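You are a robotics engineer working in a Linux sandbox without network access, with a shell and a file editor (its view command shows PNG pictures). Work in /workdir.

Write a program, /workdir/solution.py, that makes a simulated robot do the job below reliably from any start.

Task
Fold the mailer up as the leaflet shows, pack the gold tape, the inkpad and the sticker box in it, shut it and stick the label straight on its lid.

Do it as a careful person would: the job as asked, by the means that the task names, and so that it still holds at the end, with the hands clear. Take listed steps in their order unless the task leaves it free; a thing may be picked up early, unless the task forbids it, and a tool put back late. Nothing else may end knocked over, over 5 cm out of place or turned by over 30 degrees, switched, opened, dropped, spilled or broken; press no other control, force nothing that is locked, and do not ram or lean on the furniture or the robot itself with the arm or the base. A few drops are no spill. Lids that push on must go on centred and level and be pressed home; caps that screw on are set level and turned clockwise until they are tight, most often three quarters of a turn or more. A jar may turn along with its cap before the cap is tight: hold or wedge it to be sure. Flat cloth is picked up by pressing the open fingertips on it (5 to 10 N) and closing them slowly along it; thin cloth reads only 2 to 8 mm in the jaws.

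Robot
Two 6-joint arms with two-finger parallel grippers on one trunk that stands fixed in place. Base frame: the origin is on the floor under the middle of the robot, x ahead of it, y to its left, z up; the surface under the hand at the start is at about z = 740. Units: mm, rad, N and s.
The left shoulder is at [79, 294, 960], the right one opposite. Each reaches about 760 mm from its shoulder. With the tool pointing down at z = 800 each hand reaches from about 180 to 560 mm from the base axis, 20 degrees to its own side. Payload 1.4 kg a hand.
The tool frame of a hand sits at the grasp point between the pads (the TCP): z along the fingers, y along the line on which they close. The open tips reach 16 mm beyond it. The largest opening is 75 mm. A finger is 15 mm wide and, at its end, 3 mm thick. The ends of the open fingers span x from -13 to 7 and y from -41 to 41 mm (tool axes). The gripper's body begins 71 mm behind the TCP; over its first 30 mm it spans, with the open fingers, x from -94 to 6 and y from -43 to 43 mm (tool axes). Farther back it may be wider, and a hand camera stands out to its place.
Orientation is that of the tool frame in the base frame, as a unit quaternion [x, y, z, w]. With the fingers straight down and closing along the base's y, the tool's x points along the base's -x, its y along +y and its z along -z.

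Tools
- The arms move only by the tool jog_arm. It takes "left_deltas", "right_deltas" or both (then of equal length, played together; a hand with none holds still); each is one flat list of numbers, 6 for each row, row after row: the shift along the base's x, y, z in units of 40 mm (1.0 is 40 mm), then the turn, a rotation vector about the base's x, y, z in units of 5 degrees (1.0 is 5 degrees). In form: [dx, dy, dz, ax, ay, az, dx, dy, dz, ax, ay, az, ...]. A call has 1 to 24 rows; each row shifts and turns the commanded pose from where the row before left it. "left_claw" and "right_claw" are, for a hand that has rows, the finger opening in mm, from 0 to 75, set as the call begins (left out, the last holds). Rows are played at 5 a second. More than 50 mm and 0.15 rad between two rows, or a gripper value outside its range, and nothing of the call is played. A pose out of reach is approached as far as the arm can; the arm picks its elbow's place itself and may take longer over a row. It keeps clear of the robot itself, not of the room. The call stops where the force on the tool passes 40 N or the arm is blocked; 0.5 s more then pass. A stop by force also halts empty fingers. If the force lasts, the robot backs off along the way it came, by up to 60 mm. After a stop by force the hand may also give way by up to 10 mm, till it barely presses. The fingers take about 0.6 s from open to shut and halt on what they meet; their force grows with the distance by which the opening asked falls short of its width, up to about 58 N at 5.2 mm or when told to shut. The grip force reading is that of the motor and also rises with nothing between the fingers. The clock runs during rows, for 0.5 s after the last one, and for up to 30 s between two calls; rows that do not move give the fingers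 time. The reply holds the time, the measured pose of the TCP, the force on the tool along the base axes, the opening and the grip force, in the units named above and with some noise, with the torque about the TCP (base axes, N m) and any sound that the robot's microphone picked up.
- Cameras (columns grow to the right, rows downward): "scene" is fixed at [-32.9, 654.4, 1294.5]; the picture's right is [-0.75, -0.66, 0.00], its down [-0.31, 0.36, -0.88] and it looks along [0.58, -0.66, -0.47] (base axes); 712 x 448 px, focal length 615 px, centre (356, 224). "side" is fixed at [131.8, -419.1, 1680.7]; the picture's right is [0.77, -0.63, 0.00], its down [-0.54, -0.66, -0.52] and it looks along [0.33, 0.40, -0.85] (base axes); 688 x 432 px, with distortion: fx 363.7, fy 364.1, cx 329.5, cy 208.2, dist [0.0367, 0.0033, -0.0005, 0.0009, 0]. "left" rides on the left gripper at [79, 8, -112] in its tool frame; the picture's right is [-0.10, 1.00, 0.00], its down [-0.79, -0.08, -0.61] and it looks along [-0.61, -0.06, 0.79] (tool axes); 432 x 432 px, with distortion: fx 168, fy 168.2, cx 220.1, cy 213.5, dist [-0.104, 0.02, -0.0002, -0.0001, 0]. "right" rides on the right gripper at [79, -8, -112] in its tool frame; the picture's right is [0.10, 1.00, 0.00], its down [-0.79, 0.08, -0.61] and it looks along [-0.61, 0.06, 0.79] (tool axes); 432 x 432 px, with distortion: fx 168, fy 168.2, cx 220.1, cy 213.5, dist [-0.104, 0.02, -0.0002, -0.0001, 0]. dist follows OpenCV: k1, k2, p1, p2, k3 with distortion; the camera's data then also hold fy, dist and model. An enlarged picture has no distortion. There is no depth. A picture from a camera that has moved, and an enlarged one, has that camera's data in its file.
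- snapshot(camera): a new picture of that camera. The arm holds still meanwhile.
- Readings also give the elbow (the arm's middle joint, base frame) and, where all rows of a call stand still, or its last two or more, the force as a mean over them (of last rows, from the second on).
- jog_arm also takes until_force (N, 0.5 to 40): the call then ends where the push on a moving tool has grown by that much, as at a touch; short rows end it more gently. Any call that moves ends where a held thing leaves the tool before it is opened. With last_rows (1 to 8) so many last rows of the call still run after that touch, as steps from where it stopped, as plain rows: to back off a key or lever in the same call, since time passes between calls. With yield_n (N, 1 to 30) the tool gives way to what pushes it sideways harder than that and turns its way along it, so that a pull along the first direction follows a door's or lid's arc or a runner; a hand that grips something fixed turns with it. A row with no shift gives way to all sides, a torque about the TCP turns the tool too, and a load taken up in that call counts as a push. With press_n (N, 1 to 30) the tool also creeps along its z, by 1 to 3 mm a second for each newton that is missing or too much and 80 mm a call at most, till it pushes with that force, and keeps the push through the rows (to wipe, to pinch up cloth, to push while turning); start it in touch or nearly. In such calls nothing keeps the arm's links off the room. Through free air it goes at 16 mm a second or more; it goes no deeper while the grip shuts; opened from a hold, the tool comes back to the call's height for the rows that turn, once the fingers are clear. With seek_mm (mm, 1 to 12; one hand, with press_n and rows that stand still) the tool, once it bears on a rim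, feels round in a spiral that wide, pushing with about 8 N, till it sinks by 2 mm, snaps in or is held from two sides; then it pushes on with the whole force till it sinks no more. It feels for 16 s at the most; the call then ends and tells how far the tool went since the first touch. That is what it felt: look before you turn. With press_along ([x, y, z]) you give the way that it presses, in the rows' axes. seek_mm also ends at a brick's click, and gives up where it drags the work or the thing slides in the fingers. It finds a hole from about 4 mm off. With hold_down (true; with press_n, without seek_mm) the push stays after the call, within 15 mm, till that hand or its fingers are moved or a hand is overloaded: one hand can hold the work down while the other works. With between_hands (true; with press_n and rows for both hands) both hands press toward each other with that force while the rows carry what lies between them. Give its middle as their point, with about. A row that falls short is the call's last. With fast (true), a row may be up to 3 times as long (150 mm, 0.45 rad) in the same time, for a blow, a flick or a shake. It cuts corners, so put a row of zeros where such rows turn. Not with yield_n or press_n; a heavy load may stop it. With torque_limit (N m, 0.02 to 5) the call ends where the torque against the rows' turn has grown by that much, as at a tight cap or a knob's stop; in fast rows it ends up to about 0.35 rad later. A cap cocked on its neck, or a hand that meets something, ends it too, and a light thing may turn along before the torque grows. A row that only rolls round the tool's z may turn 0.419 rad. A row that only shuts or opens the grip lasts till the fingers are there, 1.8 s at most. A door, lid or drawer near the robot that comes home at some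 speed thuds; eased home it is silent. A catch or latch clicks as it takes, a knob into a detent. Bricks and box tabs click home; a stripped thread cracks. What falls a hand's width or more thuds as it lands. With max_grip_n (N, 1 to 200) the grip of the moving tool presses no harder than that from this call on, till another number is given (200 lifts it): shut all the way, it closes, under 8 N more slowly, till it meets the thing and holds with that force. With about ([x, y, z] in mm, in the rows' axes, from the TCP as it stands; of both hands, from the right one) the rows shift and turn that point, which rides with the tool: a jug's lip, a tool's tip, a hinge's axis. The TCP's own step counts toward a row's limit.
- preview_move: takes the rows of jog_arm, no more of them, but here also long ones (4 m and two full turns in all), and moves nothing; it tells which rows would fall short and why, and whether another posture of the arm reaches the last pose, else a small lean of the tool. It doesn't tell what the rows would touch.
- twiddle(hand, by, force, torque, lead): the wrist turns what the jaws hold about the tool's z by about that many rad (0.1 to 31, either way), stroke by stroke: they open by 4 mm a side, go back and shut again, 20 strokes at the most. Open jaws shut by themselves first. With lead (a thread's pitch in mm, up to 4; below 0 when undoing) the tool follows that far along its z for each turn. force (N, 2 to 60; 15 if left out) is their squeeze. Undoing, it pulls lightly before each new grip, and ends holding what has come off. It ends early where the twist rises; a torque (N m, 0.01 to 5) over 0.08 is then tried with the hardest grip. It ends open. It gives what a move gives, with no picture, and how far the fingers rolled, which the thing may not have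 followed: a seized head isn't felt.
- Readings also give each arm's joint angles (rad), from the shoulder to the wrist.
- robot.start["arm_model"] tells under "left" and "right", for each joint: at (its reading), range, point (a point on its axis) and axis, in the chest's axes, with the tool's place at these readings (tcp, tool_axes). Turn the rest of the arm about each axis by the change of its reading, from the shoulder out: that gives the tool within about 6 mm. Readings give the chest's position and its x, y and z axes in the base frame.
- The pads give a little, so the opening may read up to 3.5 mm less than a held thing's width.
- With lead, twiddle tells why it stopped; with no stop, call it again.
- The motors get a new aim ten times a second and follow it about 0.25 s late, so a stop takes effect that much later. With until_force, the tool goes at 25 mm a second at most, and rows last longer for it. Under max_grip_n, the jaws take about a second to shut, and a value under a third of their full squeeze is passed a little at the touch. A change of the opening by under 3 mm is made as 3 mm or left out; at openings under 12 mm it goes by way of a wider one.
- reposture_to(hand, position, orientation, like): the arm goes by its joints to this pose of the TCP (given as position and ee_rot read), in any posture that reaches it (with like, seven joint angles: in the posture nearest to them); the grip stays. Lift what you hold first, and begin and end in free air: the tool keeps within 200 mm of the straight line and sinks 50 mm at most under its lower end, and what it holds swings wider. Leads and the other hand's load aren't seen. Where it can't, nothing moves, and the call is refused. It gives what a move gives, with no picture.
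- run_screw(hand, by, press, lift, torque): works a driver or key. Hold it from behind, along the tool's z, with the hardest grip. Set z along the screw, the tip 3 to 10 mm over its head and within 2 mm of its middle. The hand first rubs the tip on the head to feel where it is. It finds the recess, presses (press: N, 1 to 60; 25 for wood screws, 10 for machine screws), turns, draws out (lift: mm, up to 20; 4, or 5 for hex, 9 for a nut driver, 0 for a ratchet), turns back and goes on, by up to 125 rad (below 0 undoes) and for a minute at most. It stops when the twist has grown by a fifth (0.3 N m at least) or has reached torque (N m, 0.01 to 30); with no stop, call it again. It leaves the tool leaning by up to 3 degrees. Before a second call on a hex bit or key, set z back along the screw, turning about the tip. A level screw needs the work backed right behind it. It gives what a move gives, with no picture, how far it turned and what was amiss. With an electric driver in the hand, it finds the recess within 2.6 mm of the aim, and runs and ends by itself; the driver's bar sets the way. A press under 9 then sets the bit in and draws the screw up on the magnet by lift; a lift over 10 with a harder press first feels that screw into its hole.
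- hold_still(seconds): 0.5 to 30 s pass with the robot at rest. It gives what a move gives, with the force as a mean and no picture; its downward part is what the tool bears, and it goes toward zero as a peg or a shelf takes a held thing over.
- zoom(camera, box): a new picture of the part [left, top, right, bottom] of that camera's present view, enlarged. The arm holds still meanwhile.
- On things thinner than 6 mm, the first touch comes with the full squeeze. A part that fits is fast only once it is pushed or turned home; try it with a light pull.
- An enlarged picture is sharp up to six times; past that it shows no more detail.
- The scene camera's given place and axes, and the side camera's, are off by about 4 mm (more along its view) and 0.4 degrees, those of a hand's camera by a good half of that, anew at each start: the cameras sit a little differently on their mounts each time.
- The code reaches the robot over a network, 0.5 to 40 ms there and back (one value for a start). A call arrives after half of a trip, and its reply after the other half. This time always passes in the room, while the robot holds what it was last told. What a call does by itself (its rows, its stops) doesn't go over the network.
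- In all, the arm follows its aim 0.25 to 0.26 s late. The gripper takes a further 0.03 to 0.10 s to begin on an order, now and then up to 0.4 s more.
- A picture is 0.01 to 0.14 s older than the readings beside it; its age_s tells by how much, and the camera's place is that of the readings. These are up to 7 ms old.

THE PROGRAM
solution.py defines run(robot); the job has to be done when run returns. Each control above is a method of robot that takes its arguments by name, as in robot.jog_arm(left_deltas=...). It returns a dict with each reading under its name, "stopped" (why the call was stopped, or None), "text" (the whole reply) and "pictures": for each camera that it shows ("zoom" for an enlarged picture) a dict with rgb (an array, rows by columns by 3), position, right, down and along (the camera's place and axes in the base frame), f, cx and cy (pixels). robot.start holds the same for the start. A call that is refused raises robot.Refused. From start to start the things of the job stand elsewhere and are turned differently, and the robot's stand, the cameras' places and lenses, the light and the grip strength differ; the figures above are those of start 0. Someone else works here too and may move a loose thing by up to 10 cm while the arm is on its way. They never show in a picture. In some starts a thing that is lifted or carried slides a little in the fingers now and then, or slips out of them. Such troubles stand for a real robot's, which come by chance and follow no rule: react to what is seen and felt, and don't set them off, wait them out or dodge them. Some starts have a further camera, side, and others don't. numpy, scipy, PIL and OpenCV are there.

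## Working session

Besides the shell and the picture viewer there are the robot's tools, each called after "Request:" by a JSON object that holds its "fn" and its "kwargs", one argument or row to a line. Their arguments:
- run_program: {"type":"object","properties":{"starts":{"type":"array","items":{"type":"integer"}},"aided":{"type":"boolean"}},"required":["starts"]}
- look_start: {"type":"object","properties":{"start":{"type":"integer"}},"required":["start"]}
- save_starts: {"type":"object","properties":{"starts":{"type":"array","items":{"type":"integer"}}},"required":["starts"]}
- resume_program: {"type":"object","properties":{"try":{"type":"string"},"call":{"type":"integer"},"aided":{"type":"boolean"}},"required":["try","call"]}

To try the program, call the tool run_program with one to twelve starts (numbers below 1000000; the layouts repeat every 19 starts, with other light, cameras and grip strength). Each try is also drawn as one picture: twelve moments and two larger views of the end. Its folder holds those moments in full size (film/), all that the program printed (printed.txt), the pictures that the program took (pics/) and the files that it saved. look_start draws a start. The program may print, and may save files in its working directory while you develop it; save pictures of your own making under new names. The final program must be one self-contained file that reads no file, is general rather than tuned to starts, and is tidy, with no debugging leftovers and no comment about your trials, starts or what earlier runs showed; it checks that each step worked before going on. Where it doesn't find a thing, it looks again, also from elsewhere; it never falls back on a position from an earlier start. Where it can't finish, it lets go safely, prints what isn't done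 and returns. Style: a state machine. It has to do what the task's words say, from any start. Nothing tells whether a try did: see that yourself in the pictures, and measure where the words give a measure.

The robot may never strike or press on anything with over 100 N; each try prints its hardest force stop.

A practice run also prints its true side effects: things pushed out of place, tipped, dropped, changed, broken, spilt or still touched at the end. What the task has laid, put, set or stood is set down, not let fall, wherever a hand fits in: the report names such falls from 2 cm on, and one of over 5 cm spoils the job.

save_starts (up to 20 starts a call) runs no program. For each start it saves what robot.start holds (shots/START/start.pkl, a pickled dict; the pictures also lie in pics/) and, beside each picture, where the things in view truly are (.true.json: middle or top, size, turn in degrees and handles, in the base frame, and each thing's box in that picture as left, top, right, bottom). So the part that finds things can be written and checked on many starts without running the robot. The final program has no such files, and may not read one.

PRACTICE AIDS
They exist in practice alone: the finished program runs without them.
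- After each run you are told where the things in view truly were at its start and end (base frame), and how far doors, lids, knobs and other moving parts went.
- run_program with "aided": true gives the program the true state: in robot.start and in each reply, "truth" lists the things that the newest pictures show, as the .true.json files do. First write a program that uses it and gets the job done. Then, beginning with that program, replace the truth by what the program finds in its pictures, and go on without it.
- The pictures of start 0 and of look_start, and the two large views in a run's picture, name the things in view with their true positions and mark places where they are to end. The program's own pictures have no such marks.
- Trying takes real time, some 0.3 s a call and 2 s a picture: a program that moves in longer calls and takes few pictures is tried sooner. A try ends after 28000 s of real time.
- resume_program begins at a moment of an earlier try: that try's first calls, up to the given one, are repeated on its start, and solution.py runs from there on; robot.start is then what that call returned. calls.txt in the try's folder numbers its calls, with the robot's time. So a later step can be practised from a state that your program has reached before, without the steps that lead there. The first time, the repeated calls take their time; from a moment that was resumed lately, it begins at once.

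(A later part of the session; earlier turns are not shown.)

```bash
cd /workdir && wc -l src/*.py exp/*.py tools/*
```

```text
   143 src/a_base.py
   308 src/b_arm.py
    97 src/c_card.py
   244 src/d_sight.py
    66 src/dev.py
   199 src/e_room.py
   174 src/f_skill.py
   201 src/g_job.py
    15 exp/an1.py
    13 exp/an10.py
    27 exp/an2.py
    27 exp/an3.py
    21 exp/an4.py
    49 exp/an5.py
     8 exp/an6.py
    26 exp/an7.py
    11 exp/an8.py
     9 exp/an9.py
    28 exp/cal.py
    64 exp/common.py
     5 exp/e1.py
    21 exp/e2.py
    18 exp/e3.py
    17 exp/fing.py
    29 exp/kin.py
     1 exp/prim.py
    26 exp/rect.py
    60 exp/vis0.py
     7 tools/build.py
    30 tools/dry.py
    10 tools/env.py
    18 tools/geo.py
     3 tools/last.sh
    12 tools/lay.py
    17 tools/mont.py
     4 tools/pics.sh
    16 tools/stance.py
  2024 total
```

```bash
cd /workdir && cat src/a_base.py src/b_arm.py src/c_card.py
```

```text
from collections import namedtuple
from functools import lru_cache

import cv2
import numpy as np
from scipy.spatial import ConvexHull
from scipy.spatial.transform import Rotation

X, Y, Z = np.eye(3)
DEG = np.pi / 180


class Trouble(Exception):
    """A step did not work out."""


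# ---------------------------------------------------------------- geometry

def vec(*values):
    return np.array(values, float)


def unit(v):
    v = np.asarray(v, float)
    return v / (np.linalg.norm(v, axis=-1, keepdims=True) + 1e-12)


def cross(a, b):
    a, b = np.asarray(a), np.asarray(b)
    return a[..., [1, 2, 0]] * b[..., [2, 0, 1]] - a[..., [2, 0, 1]] * b[..., [1, 2, 0]]


def turn(v):
    """Rotation matrix of a rotation vector."""
    angle = np.sqrt(v[0] ** 2 + v[1] ** 2 + v[2] ** 2)
    if angle < 1e-12:
        return np.eye(3)
    x, y, z = v[0] / angle, v[1] / angle, v[2] / angle
    k = np.array([[0, -z, y], [z, 0, -x], [-y, x, 0]])
    return np.eye(3) + np.sin(angle) * k + (1 - np.cos(angle)) * (k @ k)


def turn_of(m):
    """Rotation vector of a rotation matrix."""
    v = vec(m[2, 1] - m[1, 2], m[0, 2] - m[2, 0], m[1, 0] - m[0, 1]) / 2
    sine, cosine = np.linalg.norm(v), (m[0, 0] + m[1, 1] + m[2, 2] - 1) / 2
    if cosine < -0.9:
        return Rotation.from_matrix(m[:3, :3]).as_rotvec()
    return v * (np.arctan2(sine, cosine) / sine if sine > 1e-9 else 1.0)


def frame(place=(0, 0, 0), axes=None):
    t = np.eye(4)
    t[:3, 3] = place
    if axes is not None:
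        t[:3, :3] = axes
    return t


def inverse(t):
    return frame(-t[:3, :3].T @ t[:3, 3], t[:3, :3].T)


def carry(t, points):
    return np.asarray(points, float) @ t[:3, :3].T + t[:3, 3]


def about(point, v):
    """The motion that turns by the rotation vector v round a point."""
    m = turn(v)
    return frame(point - m @ point, m)


def nudge(six):
    """A small motion given as a shift in mm and a turn in mrad."""
    return frame(six[:3], turn(six[3:] / 1000))


def shifted(t, by):
    return frame(t[:3, 3] + by, t[:3, :3])


def blend(a, b, share):
    spin = turn_of(b[:3, :3] @ a[:3, :3].T)
    return frame(a[:3, 3] + share * (b[:3, 3] - a[:3, 3]), turn(share * spin) @ a[:3, :3])


def gap(a, b):
    """Distance and angle between two frames."""
    return np.linalg.norm(b[:3, 3] - a[:3, 3]), np.linalg.norm(turn_of(b[:3, :3] @ a[:3, :3].T))


def wrapped(angle, period=2 * np.pi):
    return (angle + period / 2) % period - period / 2


def heading(t):
    return np.arctan2(t[1, 0], t[0, 0])


def twist_columns(t, at):
    """How a point and the axes with it move per mm and mrad of a nudge of frame t."""
    axes = t[:3, :3]
    out = np.zeros((6, 6))
    out[:3, :3] = axes
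    out[:3, 3:] = cross(axes.T, at - t[:3, 3]).T / 1000
    out[3:, 3:] = axes / 1000
    return out


class Belief:
    """One Gaussian estimate of all that the pictures calibrate, kept in named blocks."""

    def __init__(self):
        self.mean, self.cov, self.blocks = np.zeros(0), np.zeros((0, 0)), {}

    def __getitem__(self, name):
        return self.mean[self.blocks[name]]

    def reset(self, name, mean, spread):
        mean = np.atleast_1d(np.array(mean, float))
        if name not in self.blocks:
            self.blocks[name] = slice(len(self.mean), len(self.mean) + len(mean))
            self.mean = np.pad(self.mean, (0, len(mean)))
            self.cov = np.pad(self.cov, (0, len(mean)))
        block = self.blocks[name]
        self.mean[block] = mean
        self.cov[block, :] = self.cov[:, block] = 0
        self.loosen(name, spread)

    def loosen(self, name, spread):
        block = self.blocks[name]
        self.cov[block, block] += np.diag(np.ones(block.stop - block.start) * np.square(spread))

    def learn(self, slopes, misses, noise):
        """Takes in measurements that differ from the estimate by misses."""
        shared = self.cov @ slopes.T
        gain = shared @ np.linalg.inv(slopes @ shared + np.eye(len(misses)) * np.square(noise))
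        self.mean = self.mean + gain @ misses
        self.cov = self.cov - (gain @ shared.T + shared @ gain.T) / 2

    def spread(self, name):
        return np.sqrt(np.diag(self.cov)[self.blocks[name]])


# ---------------------------------------------------------------- the robot

TIP = 16.0                      # hand frames in this program sit at the fingertips
JOINTS = [0, 1, 3, 4, 5, 6]
MID_POSTURE = vec(0.6, 0.7, 1.3, 0.8, 1.57, 0.4)
STIFFNESS = vec(80, 80, 80, 10, 10, 10)         # N m per rad
DOWN = np.diag([-1.0, 1.0, -1.0])


def hull(*levels):
    """Planes and corners of a convex solid made of rectangles (z, x0, x1, y0, y1)."""
    corners = vec(*[(x, y, z) for z, x0, x1, y0, y1 in levels for x in (x0, x1) for y in (y0, y1)])
    return np.unique(ConvexHull(corners).equations.round(6), axis=0), corners


FINGER = [hull((0, -6.5, 6, 0, 2.2), (-28, -33, 6.5, 0, 7.5)),
          hull((-28, -33, 6.5, 0, 7.5), (-54, -60, 6.5, 0, 18)),
          hull((-54, -60, 6.5, 0, 18), (-71, -94, 6.5, 0, 24), (-87, -94, 6.5, 0, 24))]
BODY = [hull((-85, -94, 6, -43, 43), (-112, -94, 6, -43, 43)),
        hull((-112, -96, -12, -33, 33), (-215, -78, -12, -33, 33)),
        hull((-106, 64, 104, -24, 24), (-150, 64, 104, -24, 24)),
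        hull((-128, -12, 70, -14, 14), (-148, -12, 70, -14, 14))]


class Arm:
    """Kinematics of one arm, its errors as calibrated so far, and what it was last told."""

    def __init__(self, name, start, belief):
        model = start["arm_model"][name]
        chest = frame(start["chest position"], Rotation.from_matrix(np.transpose(start["chest axes"])).as_matrix())
        self.name, self.side, self.belief = name, (1 if name == "left" else -1), belief
        self.zero = vec(*model["at"])[JOINTS]
        self.limits = vec(*model["range"])[JOINTS]
        self.points = carry(chest, vec(*model["point"])[JOINTS])
        self.axes = unit(vec(*model["axis"])[JOINTS]) @ chest[:3, :3].T
        self.tool = chest @ frame(model["tcp"], Rotation.from_matrix(np.transpose(model["tool_axes"])).as_matrix())
        self.mount = frame(-TIP * Z) @ inverse(self.tool) @ camera_frame(start["pictures"][name])
        self.q, self.aim, self.sent = self.zero.copy(), self.zero.copy(), self.zero.copy()
        self.way = np.zeros(6)                                  # how each joint last turned
        self.drag = np.tile(vec(8, 20, 16, 11, 13, 12) / 1000, (2, 1))  # lag by friction, down and up
        self.lean = np.zeros(6)                                 # which way each command leads
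        self.push, self.force = np.zeros(3), np.zeros(3)
        self.claw = self.width = start[name + "_grip_width"]
        self.adrift = False                                     # the robot's own aim is not known exactly
        belief.reset(name + " zero", [0, 5, 2, 0, 0, 0], [6, 10, 10, 47, 28, 28])
        belief.reset(name + " gain", np.zeros(6), [1.5, 1.5, 3, 5, 2.5, 1.5])
        belief.reset(name + " sag", [0, 0.64, 0.25, 7.5, 13, 0], [0.01, 0.3, 0.5, 2.7, 2, 0.01])
        belief.reset(name + " play", [3, 1.45, 0.5, 1.05, 1.2, 1.1], [0.4, 0.4, 0.1, 0.2, 0.1, 0.1])
        belief.reset(name + " foot", [0, 0, -2, 0, -17, 0], [25, 25, 25, 3, 8, 4])
        belief.reset(name + " lens", np.zeros(6), [2, 2, 2.6, 4, 4, 4])
        home = self.solve(frame([340, self.points[0, 1], 840], DOWN), self.zero)
        tcp = carry(self.linkage(home + self.error(home, 0))[0], -TIP * Z)
        belief.learn(self.sway(home, np.zeros(6), tcp)[:3], self.chain(home)[0][:3, 3] - tcp, 1.8)

    def chain(self, q):
        """The TCP frame, joint axes and joint points as the robot itself reckons them."""
        t, axes, points = np.eye(4), np.empty((6, 3)), np.empty((6, 3))
        for i in range(6):
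            axes[i], points[i] = t[:3, :3] @ self.axes[i], t[:3, :3] @ self.points[i] + t[:3, 3]
            t = t @ about(self.points[i], self.axes[i] * (q[i] - self.zero[i]))
        return t @ self.tool, axes, points

    def load(self, q):
        """Rough torque of the arm's own weight on each joint."""
        t, axes, points = self.chain(q)
        centres = vec(points[0], points[1:3].mean(0), points[2:4].mean(0), points[3], points[5],
                      carry(t, [-35, 0, -90]))
        weights = vec(0, 15, 10, 4.5, 4, 7)[:, None]
        moments = np.cumsum((centres * weights)[::-1], 0)[::-1] - points * np.cumsum(weights[::-1], 0)[::-1]
        return (cross(moments, -Z) * axes).sum(1) / 1000

    def error(self, q, way):
        b, n = self.belief, self.name
        return (b[n + " zero"] + b[n + " gain"] * (q - MID_POSTURE) + b[n + " sag"] * self.load(q)
                - b[n + " play"] * way) / 1000

    def linkage(self, angles):
        """Fingertip frame, axes and points for the angles that the links truly have."""
        foot = frame(self.points[0]) @ nudge(self.belief[self.name + " foot"]) @ frame(-self.points[0])
        t, axes, points = self.chain(angles)
        return foot @ t @ frame(TIP * Z), axes @ foot[:3, :3].T, carry(foot, points)

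    def sway(self, q, way, point):
        """How a point riding on the hand shifts and turns with each number of the belief."""
        blocks, out = self.belief.blocks, np.zeros((6, len(self.belief.mean)))
        _, axes, points = self.linkage(q + self.error(q, way))
        joints = np.vstack([cross(axes, point - points).T, axes.T]) / 1000
        for block, factor in (("zero", 1), ("gain", q - MID_POSTURE), ("sag", self.load(q)), ("play", -way)):
            out[:, blocks[self.name + " " + block]] = joints * factor
        out[:, blocks[self.name + " foot"]] = twist_columns(frame(self.points[0]), point)
        return out

    def hand(self):
        """Where the fingertips truly are."""
        return self.linkage(self.q + self.error(self.q, self.way))[0]

    def goal(self):
        """Where the fingertips were last told to be."""
        return self.linkage(self.aim + self.error(self.aim, 0))[0]

    def solve(self, target, seed=None):
        """Joint readings that bring the fingertips to a frame, or None."""
        if seed is None:
            wrist = carry(target, [-44, 0, -185]) - self.points[0]
            swing = -np.arctan2(wrist[1], wrist[0])
            seed = vec(swing, 0.6, 1.4, 0.8, 1.57, wrapped(turn_of(target[:3, :3] @ DOWN)[2] + swing))
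        angles = seed + self.error(seed, 0)
        for _ in range(14):
            t, axes, points = self.linkage(angles)
            miss = np.r_[target[:3, 3] - t[:3, 3], 200 * turn_of(target[:3, :3] @ t[:3, :3].T)]
            if abs(miss).max() < 0.03:
                q = angles - self.error(angles - self.error(angles, 0), 0)
                return q if self.room(q) > 0.04 else None
            j = np.vstack([cross(axes, t[:3, 3] - points).T, 200 * axes.T])
            step = np.linalg.solve(j.T @ j + 4 * np.eye(6), j.T @ miss)
            angles = angles + step * min(1, 0.5 / abs(step).max())
            angles = np.clip(angles, self.limits[:, 0] - 0.1, self.limits[:, 1] + 0.1)
            angles[2] = max(angles[2], 0.3)
        return None

    def room(self, q):
        """How far the nearest joint is from its end."""
        return min((q - self.limits[:, 0]).min(), (self.limits[:, 1] - q).min(), q[2] - 0.3)

    @staticmethod
    def solids(t, width):
        """The hand's convex parts at frame t, each as (frame, planes, corners)."""
        parts = [(t, *solid) for solid in BODY]
        for side in (1, -1):
            finger = t @ frame(side * width / 2 * Y, np.diag([1.0, side, 1.0]))
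            parts += [(finger, *solid) for solid in FINGER]
        return parts

    def read(self, reply):
        q = vec(*reply[self.name + "_joint angles"])[JOINTS]
        moved = abs(q - self.q) > 0.003
        pushed = abs(self.sent - q) > 0.4 * self.drag.mean(0)
        self.way = np.where(moved, np.sign(np.where(pushed, self.sent - q, q - self.q)), self.way)
        self.q, self.width = q, reply[self.name + "_grip_width"]
        self.force = vec(*reply.get(self.name + "_mean force", reply[self.name + "_wrist_force"]))

    def lead(self, way):
        """The extra command that overcomes each joint's friction."""
        return np.where(way > 0, self.drag[1], self.drag[0]) * way

    def levers(self, q):
        t, axes, points = self.chain(q)
        return cross(axes, carry(t, TIP * Z) - points)

    def strain(self, q, push):
        """The extra command that makes the fingertips push with a force."""
        return self.levers(q) @ push / 1000 / STIFFNESS if push.any() else np.zeros(6)

    def force_for(self, shift):
        """The force that the soft joints build up over a shift of the fingertips."""
        levers = self.levers(self.aim)
        return np.linalg.solve(levers.T @ (levers / STIFFNESS[:, None]) / 1000, shift)


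def camera_frame(picture):
    axes = np.transpose([picture["right"], picture["down"], picture["along"]])
    return frame(picture["position"], Rotation.from_matrix(axes).as_matrix())


class Rig:
    """Moves the fingertips of one or both arms along paths given in the true base frame."""

    def __init__(self, robot, belief):
        self.robot, self.belief = robot, belief
        self.left, self.right = (Arm(name, robot.start, belief) for name in ("left", "right"))
        self.arms = (self.left, self.right)

    def other(self, arm):
        return self.right if arm is self.left else self.left

    def send(self, orders, claws=None, **options):
        """Plays rows of joint commands, given per arm."""
        claws = claws or {}
        count = max(len(rows) for rows in orders.values())
        tracks = {arm: [arm.sent] + list(rows) + [rows[-1]] * (count - len(rows)) for arm, rows in orders.items()}
        steps = {arm: [] for arm in tracks}
        for k in range(count):
            gaps = [gap(arm.chain(t[k])[0], arm.chain(t[k + 1])[0]) for arm, t in tracks.items()]
            pieces = int(max(max(d / 47, a / 0.142) for d, a in gaps)) + 1
            for arm, t in tracks.items():
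                steps[arm] += [t[k] + (t[k + 1] - t[k]) * (i + 1) / pieces for i in range(pieces)]
        total = len(next(iter(steps.values())))
        for first in range(0, total, 24):
            call = dict(options)
            for arm, rows in steps.items():
                deltas, before = [], arm.chain(arm.sent)[0]
                for q in rows[first:first + 24]:
                    after = arm.chain(q)[0]
                    deltas += list((after[:3, 3] - before[:3, 3]) / 40)
                    deltas += list(turn_of(after[:3, :3] @ before[:3, :3].T) / (5 * DEG))
                    before, arm.sent = after, q
                call[arm.name + "_deltas"] = [float(d) for d in deltas]
                if claws.get(arm, arm.claw) != arm.claw:
                    call[arm.name + "_claw"] = arm.claw = float(claws[arm])
            reply = self.robot.jog_arm(**call)
            for arm in self.arms:
                arm.read(reply)
            if reply["stopped"] or "out of reach" in reply["text"]:
                for arm in steps:
                    arm.sent, arm.aim, arm.push, arm.lean = arm.q.copy(), arm.q.copy(), np.zeros(3), np.zeros(6)
                    arm.adrift = not reply["stopped"]
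                raise Trouble("a move was stopped: %s" % (reply["stopped"] or "out of reach"))

    def trace(self, paths, speed, ease=True):
        """Joint readings, row by row, along straight lines through each arm's frames."""
        rows = {arm: [arm.aim] for arm in paths}
        before = {arm: arm.goal() for arm in paths}
        for k in range(max(len(path) for path in paths.values())):
            after = {arm: path[min(k, len(path) - 1)] for arm, path in paths.items()}
            gaps = [gap(before[arm], after[arm]) for arm in paths]
            count = int(max(max(d / (speed / 5), a / min(0.13, speed / 600)) for d, a in gaps) + 0.99) or 1
            for arm in paths:
                for i in range(count):
                    q = arm.solve(blend(before[arm], after[arm], (i + 1) / count), rows[arm][-1])
                    if q is None:
                        raise Trouble("the %s hand cannot reach %s" % (arm.name, after[arm][:3, 3].round()))
                    rows[arm].append(q)
            before = after
        step = max(max(d, 150 * a) for d, a in gaps) / count
        while ease and step > 3.5:
            step *= 0.4
            for qs in rows.values():
                qs.insert(-1, 0.4 * qs[-2] + 0.6 * qs[-1])
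        return rows

    def play(self, rows, claws=None, rest=0, pushes=None, **options):
        """Runs joint rows with the lead that friction and play call for, easing into the given pushes."""
        orders = {}
        for arm, qs in rows.items():
            orders[arm], push = [], np.asarray((pushes or {}).get(arm, arm.push), float)
            push = np.linspace(arm.push, push, len(qs)) if push.ndim == 1 else push
            for k in range(1, len(qs)):
                arm.lean = np.clip(arm.lean + (qs[k] - qs[k - 1]) / 0.0005, -1, 1)
                slack = arm.lean * self.belief[arm.name + " play"] / 1000
                strain = arm.strain(qs[k], push[k])
                orders[arm].append(qs[k] + arm.lead(arm.lean) + slack + strain)
            orders[arm] += orders[arm][-1:] * rest
            arm.aim, arm.push = qs[-1], push[-1]
        self.send(orders, claws, **options)

    def move(self, arm, *path, speed=120, claw=None, rest=0, push=None, **options):
        self.play(self.trace({arm: path}, speed), None if claw is None else {arm: claw}, rest,
                  None if push is None else {arm: push}, **options)

    def glide(self, arm, steps, speed=50, claw=None, rest=0):
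        """Goes through pairs of a frame and the push to exert there, without a halt."""
        rows, pushes, start = [arm.aim], [arm.push], arm.aim
        for target, push in steps:
            part = self.trace({arm: [target]}, speed, False)[arm][1:]
            pushes += list(np.linspace(pushes[-1], push, len(part) + 1)[1:])
            rows += part
            arm.aim = rows[-1]
        arm.aim = start
        self.play({arm: rows}, None if claw is None else {arm: claw}, rest, {arm: np.array(pushes)})

    def move_both(self, paths, speed=120, claws=None, rest=0, pushes=None):
        self.play(self.trace(paths, speed), claws, rest, pushes)

    def press(self, arm, push, rows=3, rest=0):
        """Changes the push of fingertips that already touch something."""
        arm.lean = np.zeros(6)
        self.play({arm: [arm.aim] * (rows + 1)}, None, rest, {arm: push})

    def strive(self, arm, limit, within=1.5, tries=4):
        """Pushes harder, up to a limit, till the fingertips are where they were told to be."""
        for _ in range(tries):
            miss = arm.goal()[:3, 3] - arm.hand()[:3, 3]
            if np.linalg.norm(miss) < within:
                return True
            push = arm.push + arm.force_for(miss)
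            self.play({arm: [arm.aim] * 3}, None, 1, {arm: push * min(1, limit / np.linalg.norm(push))})
        return False

    def grip(self, arm, width, rows=3, **options):
        self.send({arm: [arm.sent] * rows}, {arm: width}, **options)

    def learn_drag(self, arm):
        """After a move through free air, notes how far each joint has stayed behind."""
        lag = arm.sent - arm.q
        for j in np.flatnonzero(abs(arm.lean) == 1):
            up = int(arm.lean[j] > 0)
            seen = np.clip(lag[j] if up else -lag[j], 0.6 * arm.drag[up, j], 1.8 * arm.drag[up, j])
            arm.drag[up, j] += 0.2 * (seen - arm.drag[up, j])

    def settle(self, *arms, within=0.8, tries=4):
        """In free air, creeps on till the fingertips are where they were told to be."""
        for _ in range(tries):
            orders = {}
            for arm in arms:
                distance, angle = gap(arm.hand(), arm.goal())
                if distance < within and angle < 0.02:
                    continue
                miss = arm.aim - arm.q + arm.way * self.belief[arm.name + " play"] / 1000
                way = np.sign(miss)
                onward = way * (arm.sent - arm.q) > 0.5 * arm.drag.mean(0)
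                order = np.where(onward, arm.sent + miss, arm.q + miss + 0.85 * arm.lead(way))
                order = np.clip(order, arm.aim - 1.5 * arm.drag[0] - 0.004, arm.aim + 1.5 * arm.drag[1] + 0.004)
                orders[arm] = [np.where(abs(miss) > 0.0008, order, arm.sent)] * 2
            if not orders:
                return
            self.send(orders)


# ---------------------------------------------------------------- the mailer
# Its frame lies on the board under the middle of its floor: x toward the lid, y to the left.
# The floor and the back wall are both reckoned as hinged to the board, along the crease that they share.

CARD = 3.0


def mirrored(half):
    return half + [(x, -y) for x, y in half[::-1] if y]


class Panel:
    """A stiff piece of the blank, hinged to its parent; its outline is that of the flat blank."""

    def __init__(self, name, parent, pivot, axis, outline):
        self.name, self.parent = name, parent
        self.pivot, self.axis = vec(*pivot, CARD / 2), vec(*axis)
        self.outline = vec(*outline)
        if cv2.contourArea(self.outline.astype("f4"), True) < 0:
            self.outline = self.outline[::-1]
        self.corner = self.outline.min(0) - 2
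        self.mask = np.zeros((2 * (self.outline.max(0) + 2 - self.corner)).astype(int)[::-1], np.uint8)
        cv2.fillPoly(self.mask, [np.round(2 * (self.outline - self.corner)).astype(np.int32)], 1)

    def covers(self, points):
        cell = np.clip(np.round(2 * (points[:, :2] - self.corner)), 0, vec(*self.mask.shape[::-1]) - 1).astype(int)
        return self.mask[cell[:, 1], cell[:, 0]] > 0


def blank():
    notch = [(-91.3, 0), (-92.1, 4.2), (-94.5, 7.8), (-98.1, 10.2), (-102.3, 11)]
    flap = [(202.3, 74.5), (227, 74.5), (234.6, 72.7), (240.8, 68.2), (245, 62), (247, 54.5)]
    ear = [(54.5, 87.4), (54.5, 130.5), (58.5, 134.7), (85, 134.7), (98.6, 109), (100.4, 87.4)]
    wing = [(105, 79.4), (108, 90.5), (117.8, 102.3), (133, 113.4), (147.5, 121.1), (181.2, 121.1), (195.4, 79.4)]
    panels = [Panel("floor", None, (51.5, 0), Y, mirrored([(-51.5, 90.9), (51.5, 90.9)])),
              Panel("front", "floor", (-51.5, 0), Y, mirrored(notch + [(-102.3, 87.4), (-51.5, 87.4)])),
              Panel("back", None, (51.5, 0), -Y, mirrored([(51.5, 87.4), (102.3, 87.4)])),
              Panel("lid", "back", (102.3, 0), -Y, mirrored([(102.3, 79.4), (202.3, 79.4)])),
              Panel("flap", "lid", (202.3, 0), -Y, mirrored(flap))]
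    for side, s in (("left ", 1), ("right ", -1)):
        for name, parent, outline in (
                ("front ear", "front", [(-x, y) for x, y in ear]),
                ("back ear", "back", ear),
                ("wing", "lid", wing),
                ("outer", "floor", [(-51.5, 90.9), (-53, 97), (-53, 141.9), (53, 141.9), (53, 97), (51.5, 90.9)]),
                ("top", side + "outer", [(-48.5, 141.9), (-48.5, 148.5), (48.5, 148.5), (48.5, 141.9)]),
                ("inner", side + "top", [(-48.5, 148.5), (-45.8, 197.5), (45.8, 197.5), (48.5, 148.5)])):
            panels.append(Panel(side + name, parent, (0, s * outline[0][1]), s * X, [(x, s * y) for x, y in outline]))
    return {panel.name: panel for panel in panels}


PANELS = blank()
HINGES = list(PANELS)


def rim_of(panel):
    """Points along a panel's outline, their outward normals, and which lie on a cut edge."""
    points, normals = [], []
    for a, b in zip(panel.outline, np.roll(panel.outline, -1, 0)):
        length = np.linalg.norm(b - a)
        if length > 7:
            along = (b - a) / length
            for s in np.linspace(2.5, length - 2.5, max(2, int(length / 3.5))):
                points.append([*(a + s * along), CARD / 2])
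                normals.append([along[1], -along[0], 0])
    points, normals = vec(*points), vec(*normals)
    kin = [p for p in PANELS.values() if p.parent == panel.name or p.name == (panel.parent or "floor")]
    kin += [PANELS["back"]] * (panel.name == "floor")
    cut = ~np.any([p.covers(points + 0.8 * normals) for p in kin], 0)
    return points, normals, cut


RIMS = {name: rim_of(panel) for name, panel in PANELS.items()}


def panel_frames(base, angles):
    """For each panel, the motion from the flat blank to where it is at these hinge angles."""
    frames = {None: base}
    for name in HINGES:
        panel = PANELS[name]
        frames[name] = frames[panel.parent] @ about(panel.pivot, panel.axis * angles.get(name, 0) * DEG)
    return frames


def card_depth(frames, eye, rays, skip=None):
    """How far each ray runs, in its own lengths, till it meets a panel."""
    depth = np.full(len(rays), np.inf)
    for k, (name, panel) in enumerate(PANELS.items()):
        start, ways = carry(inverse(frames[name]), eye), rays @ frames[name][:3, :3]
        reach = (CARD / 2 - start[2]) / np.where(abs(ways[:, 2]) < 1e-9, 1e-9, ways[:, 2])
        hit = (reach > 0) & (reach < depth) & panel.covers(start + reach[:, None] * ways)
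        if skip is not None:
            hit &= skip != k
        depth[hit] = reach[hit]
    return depth
```

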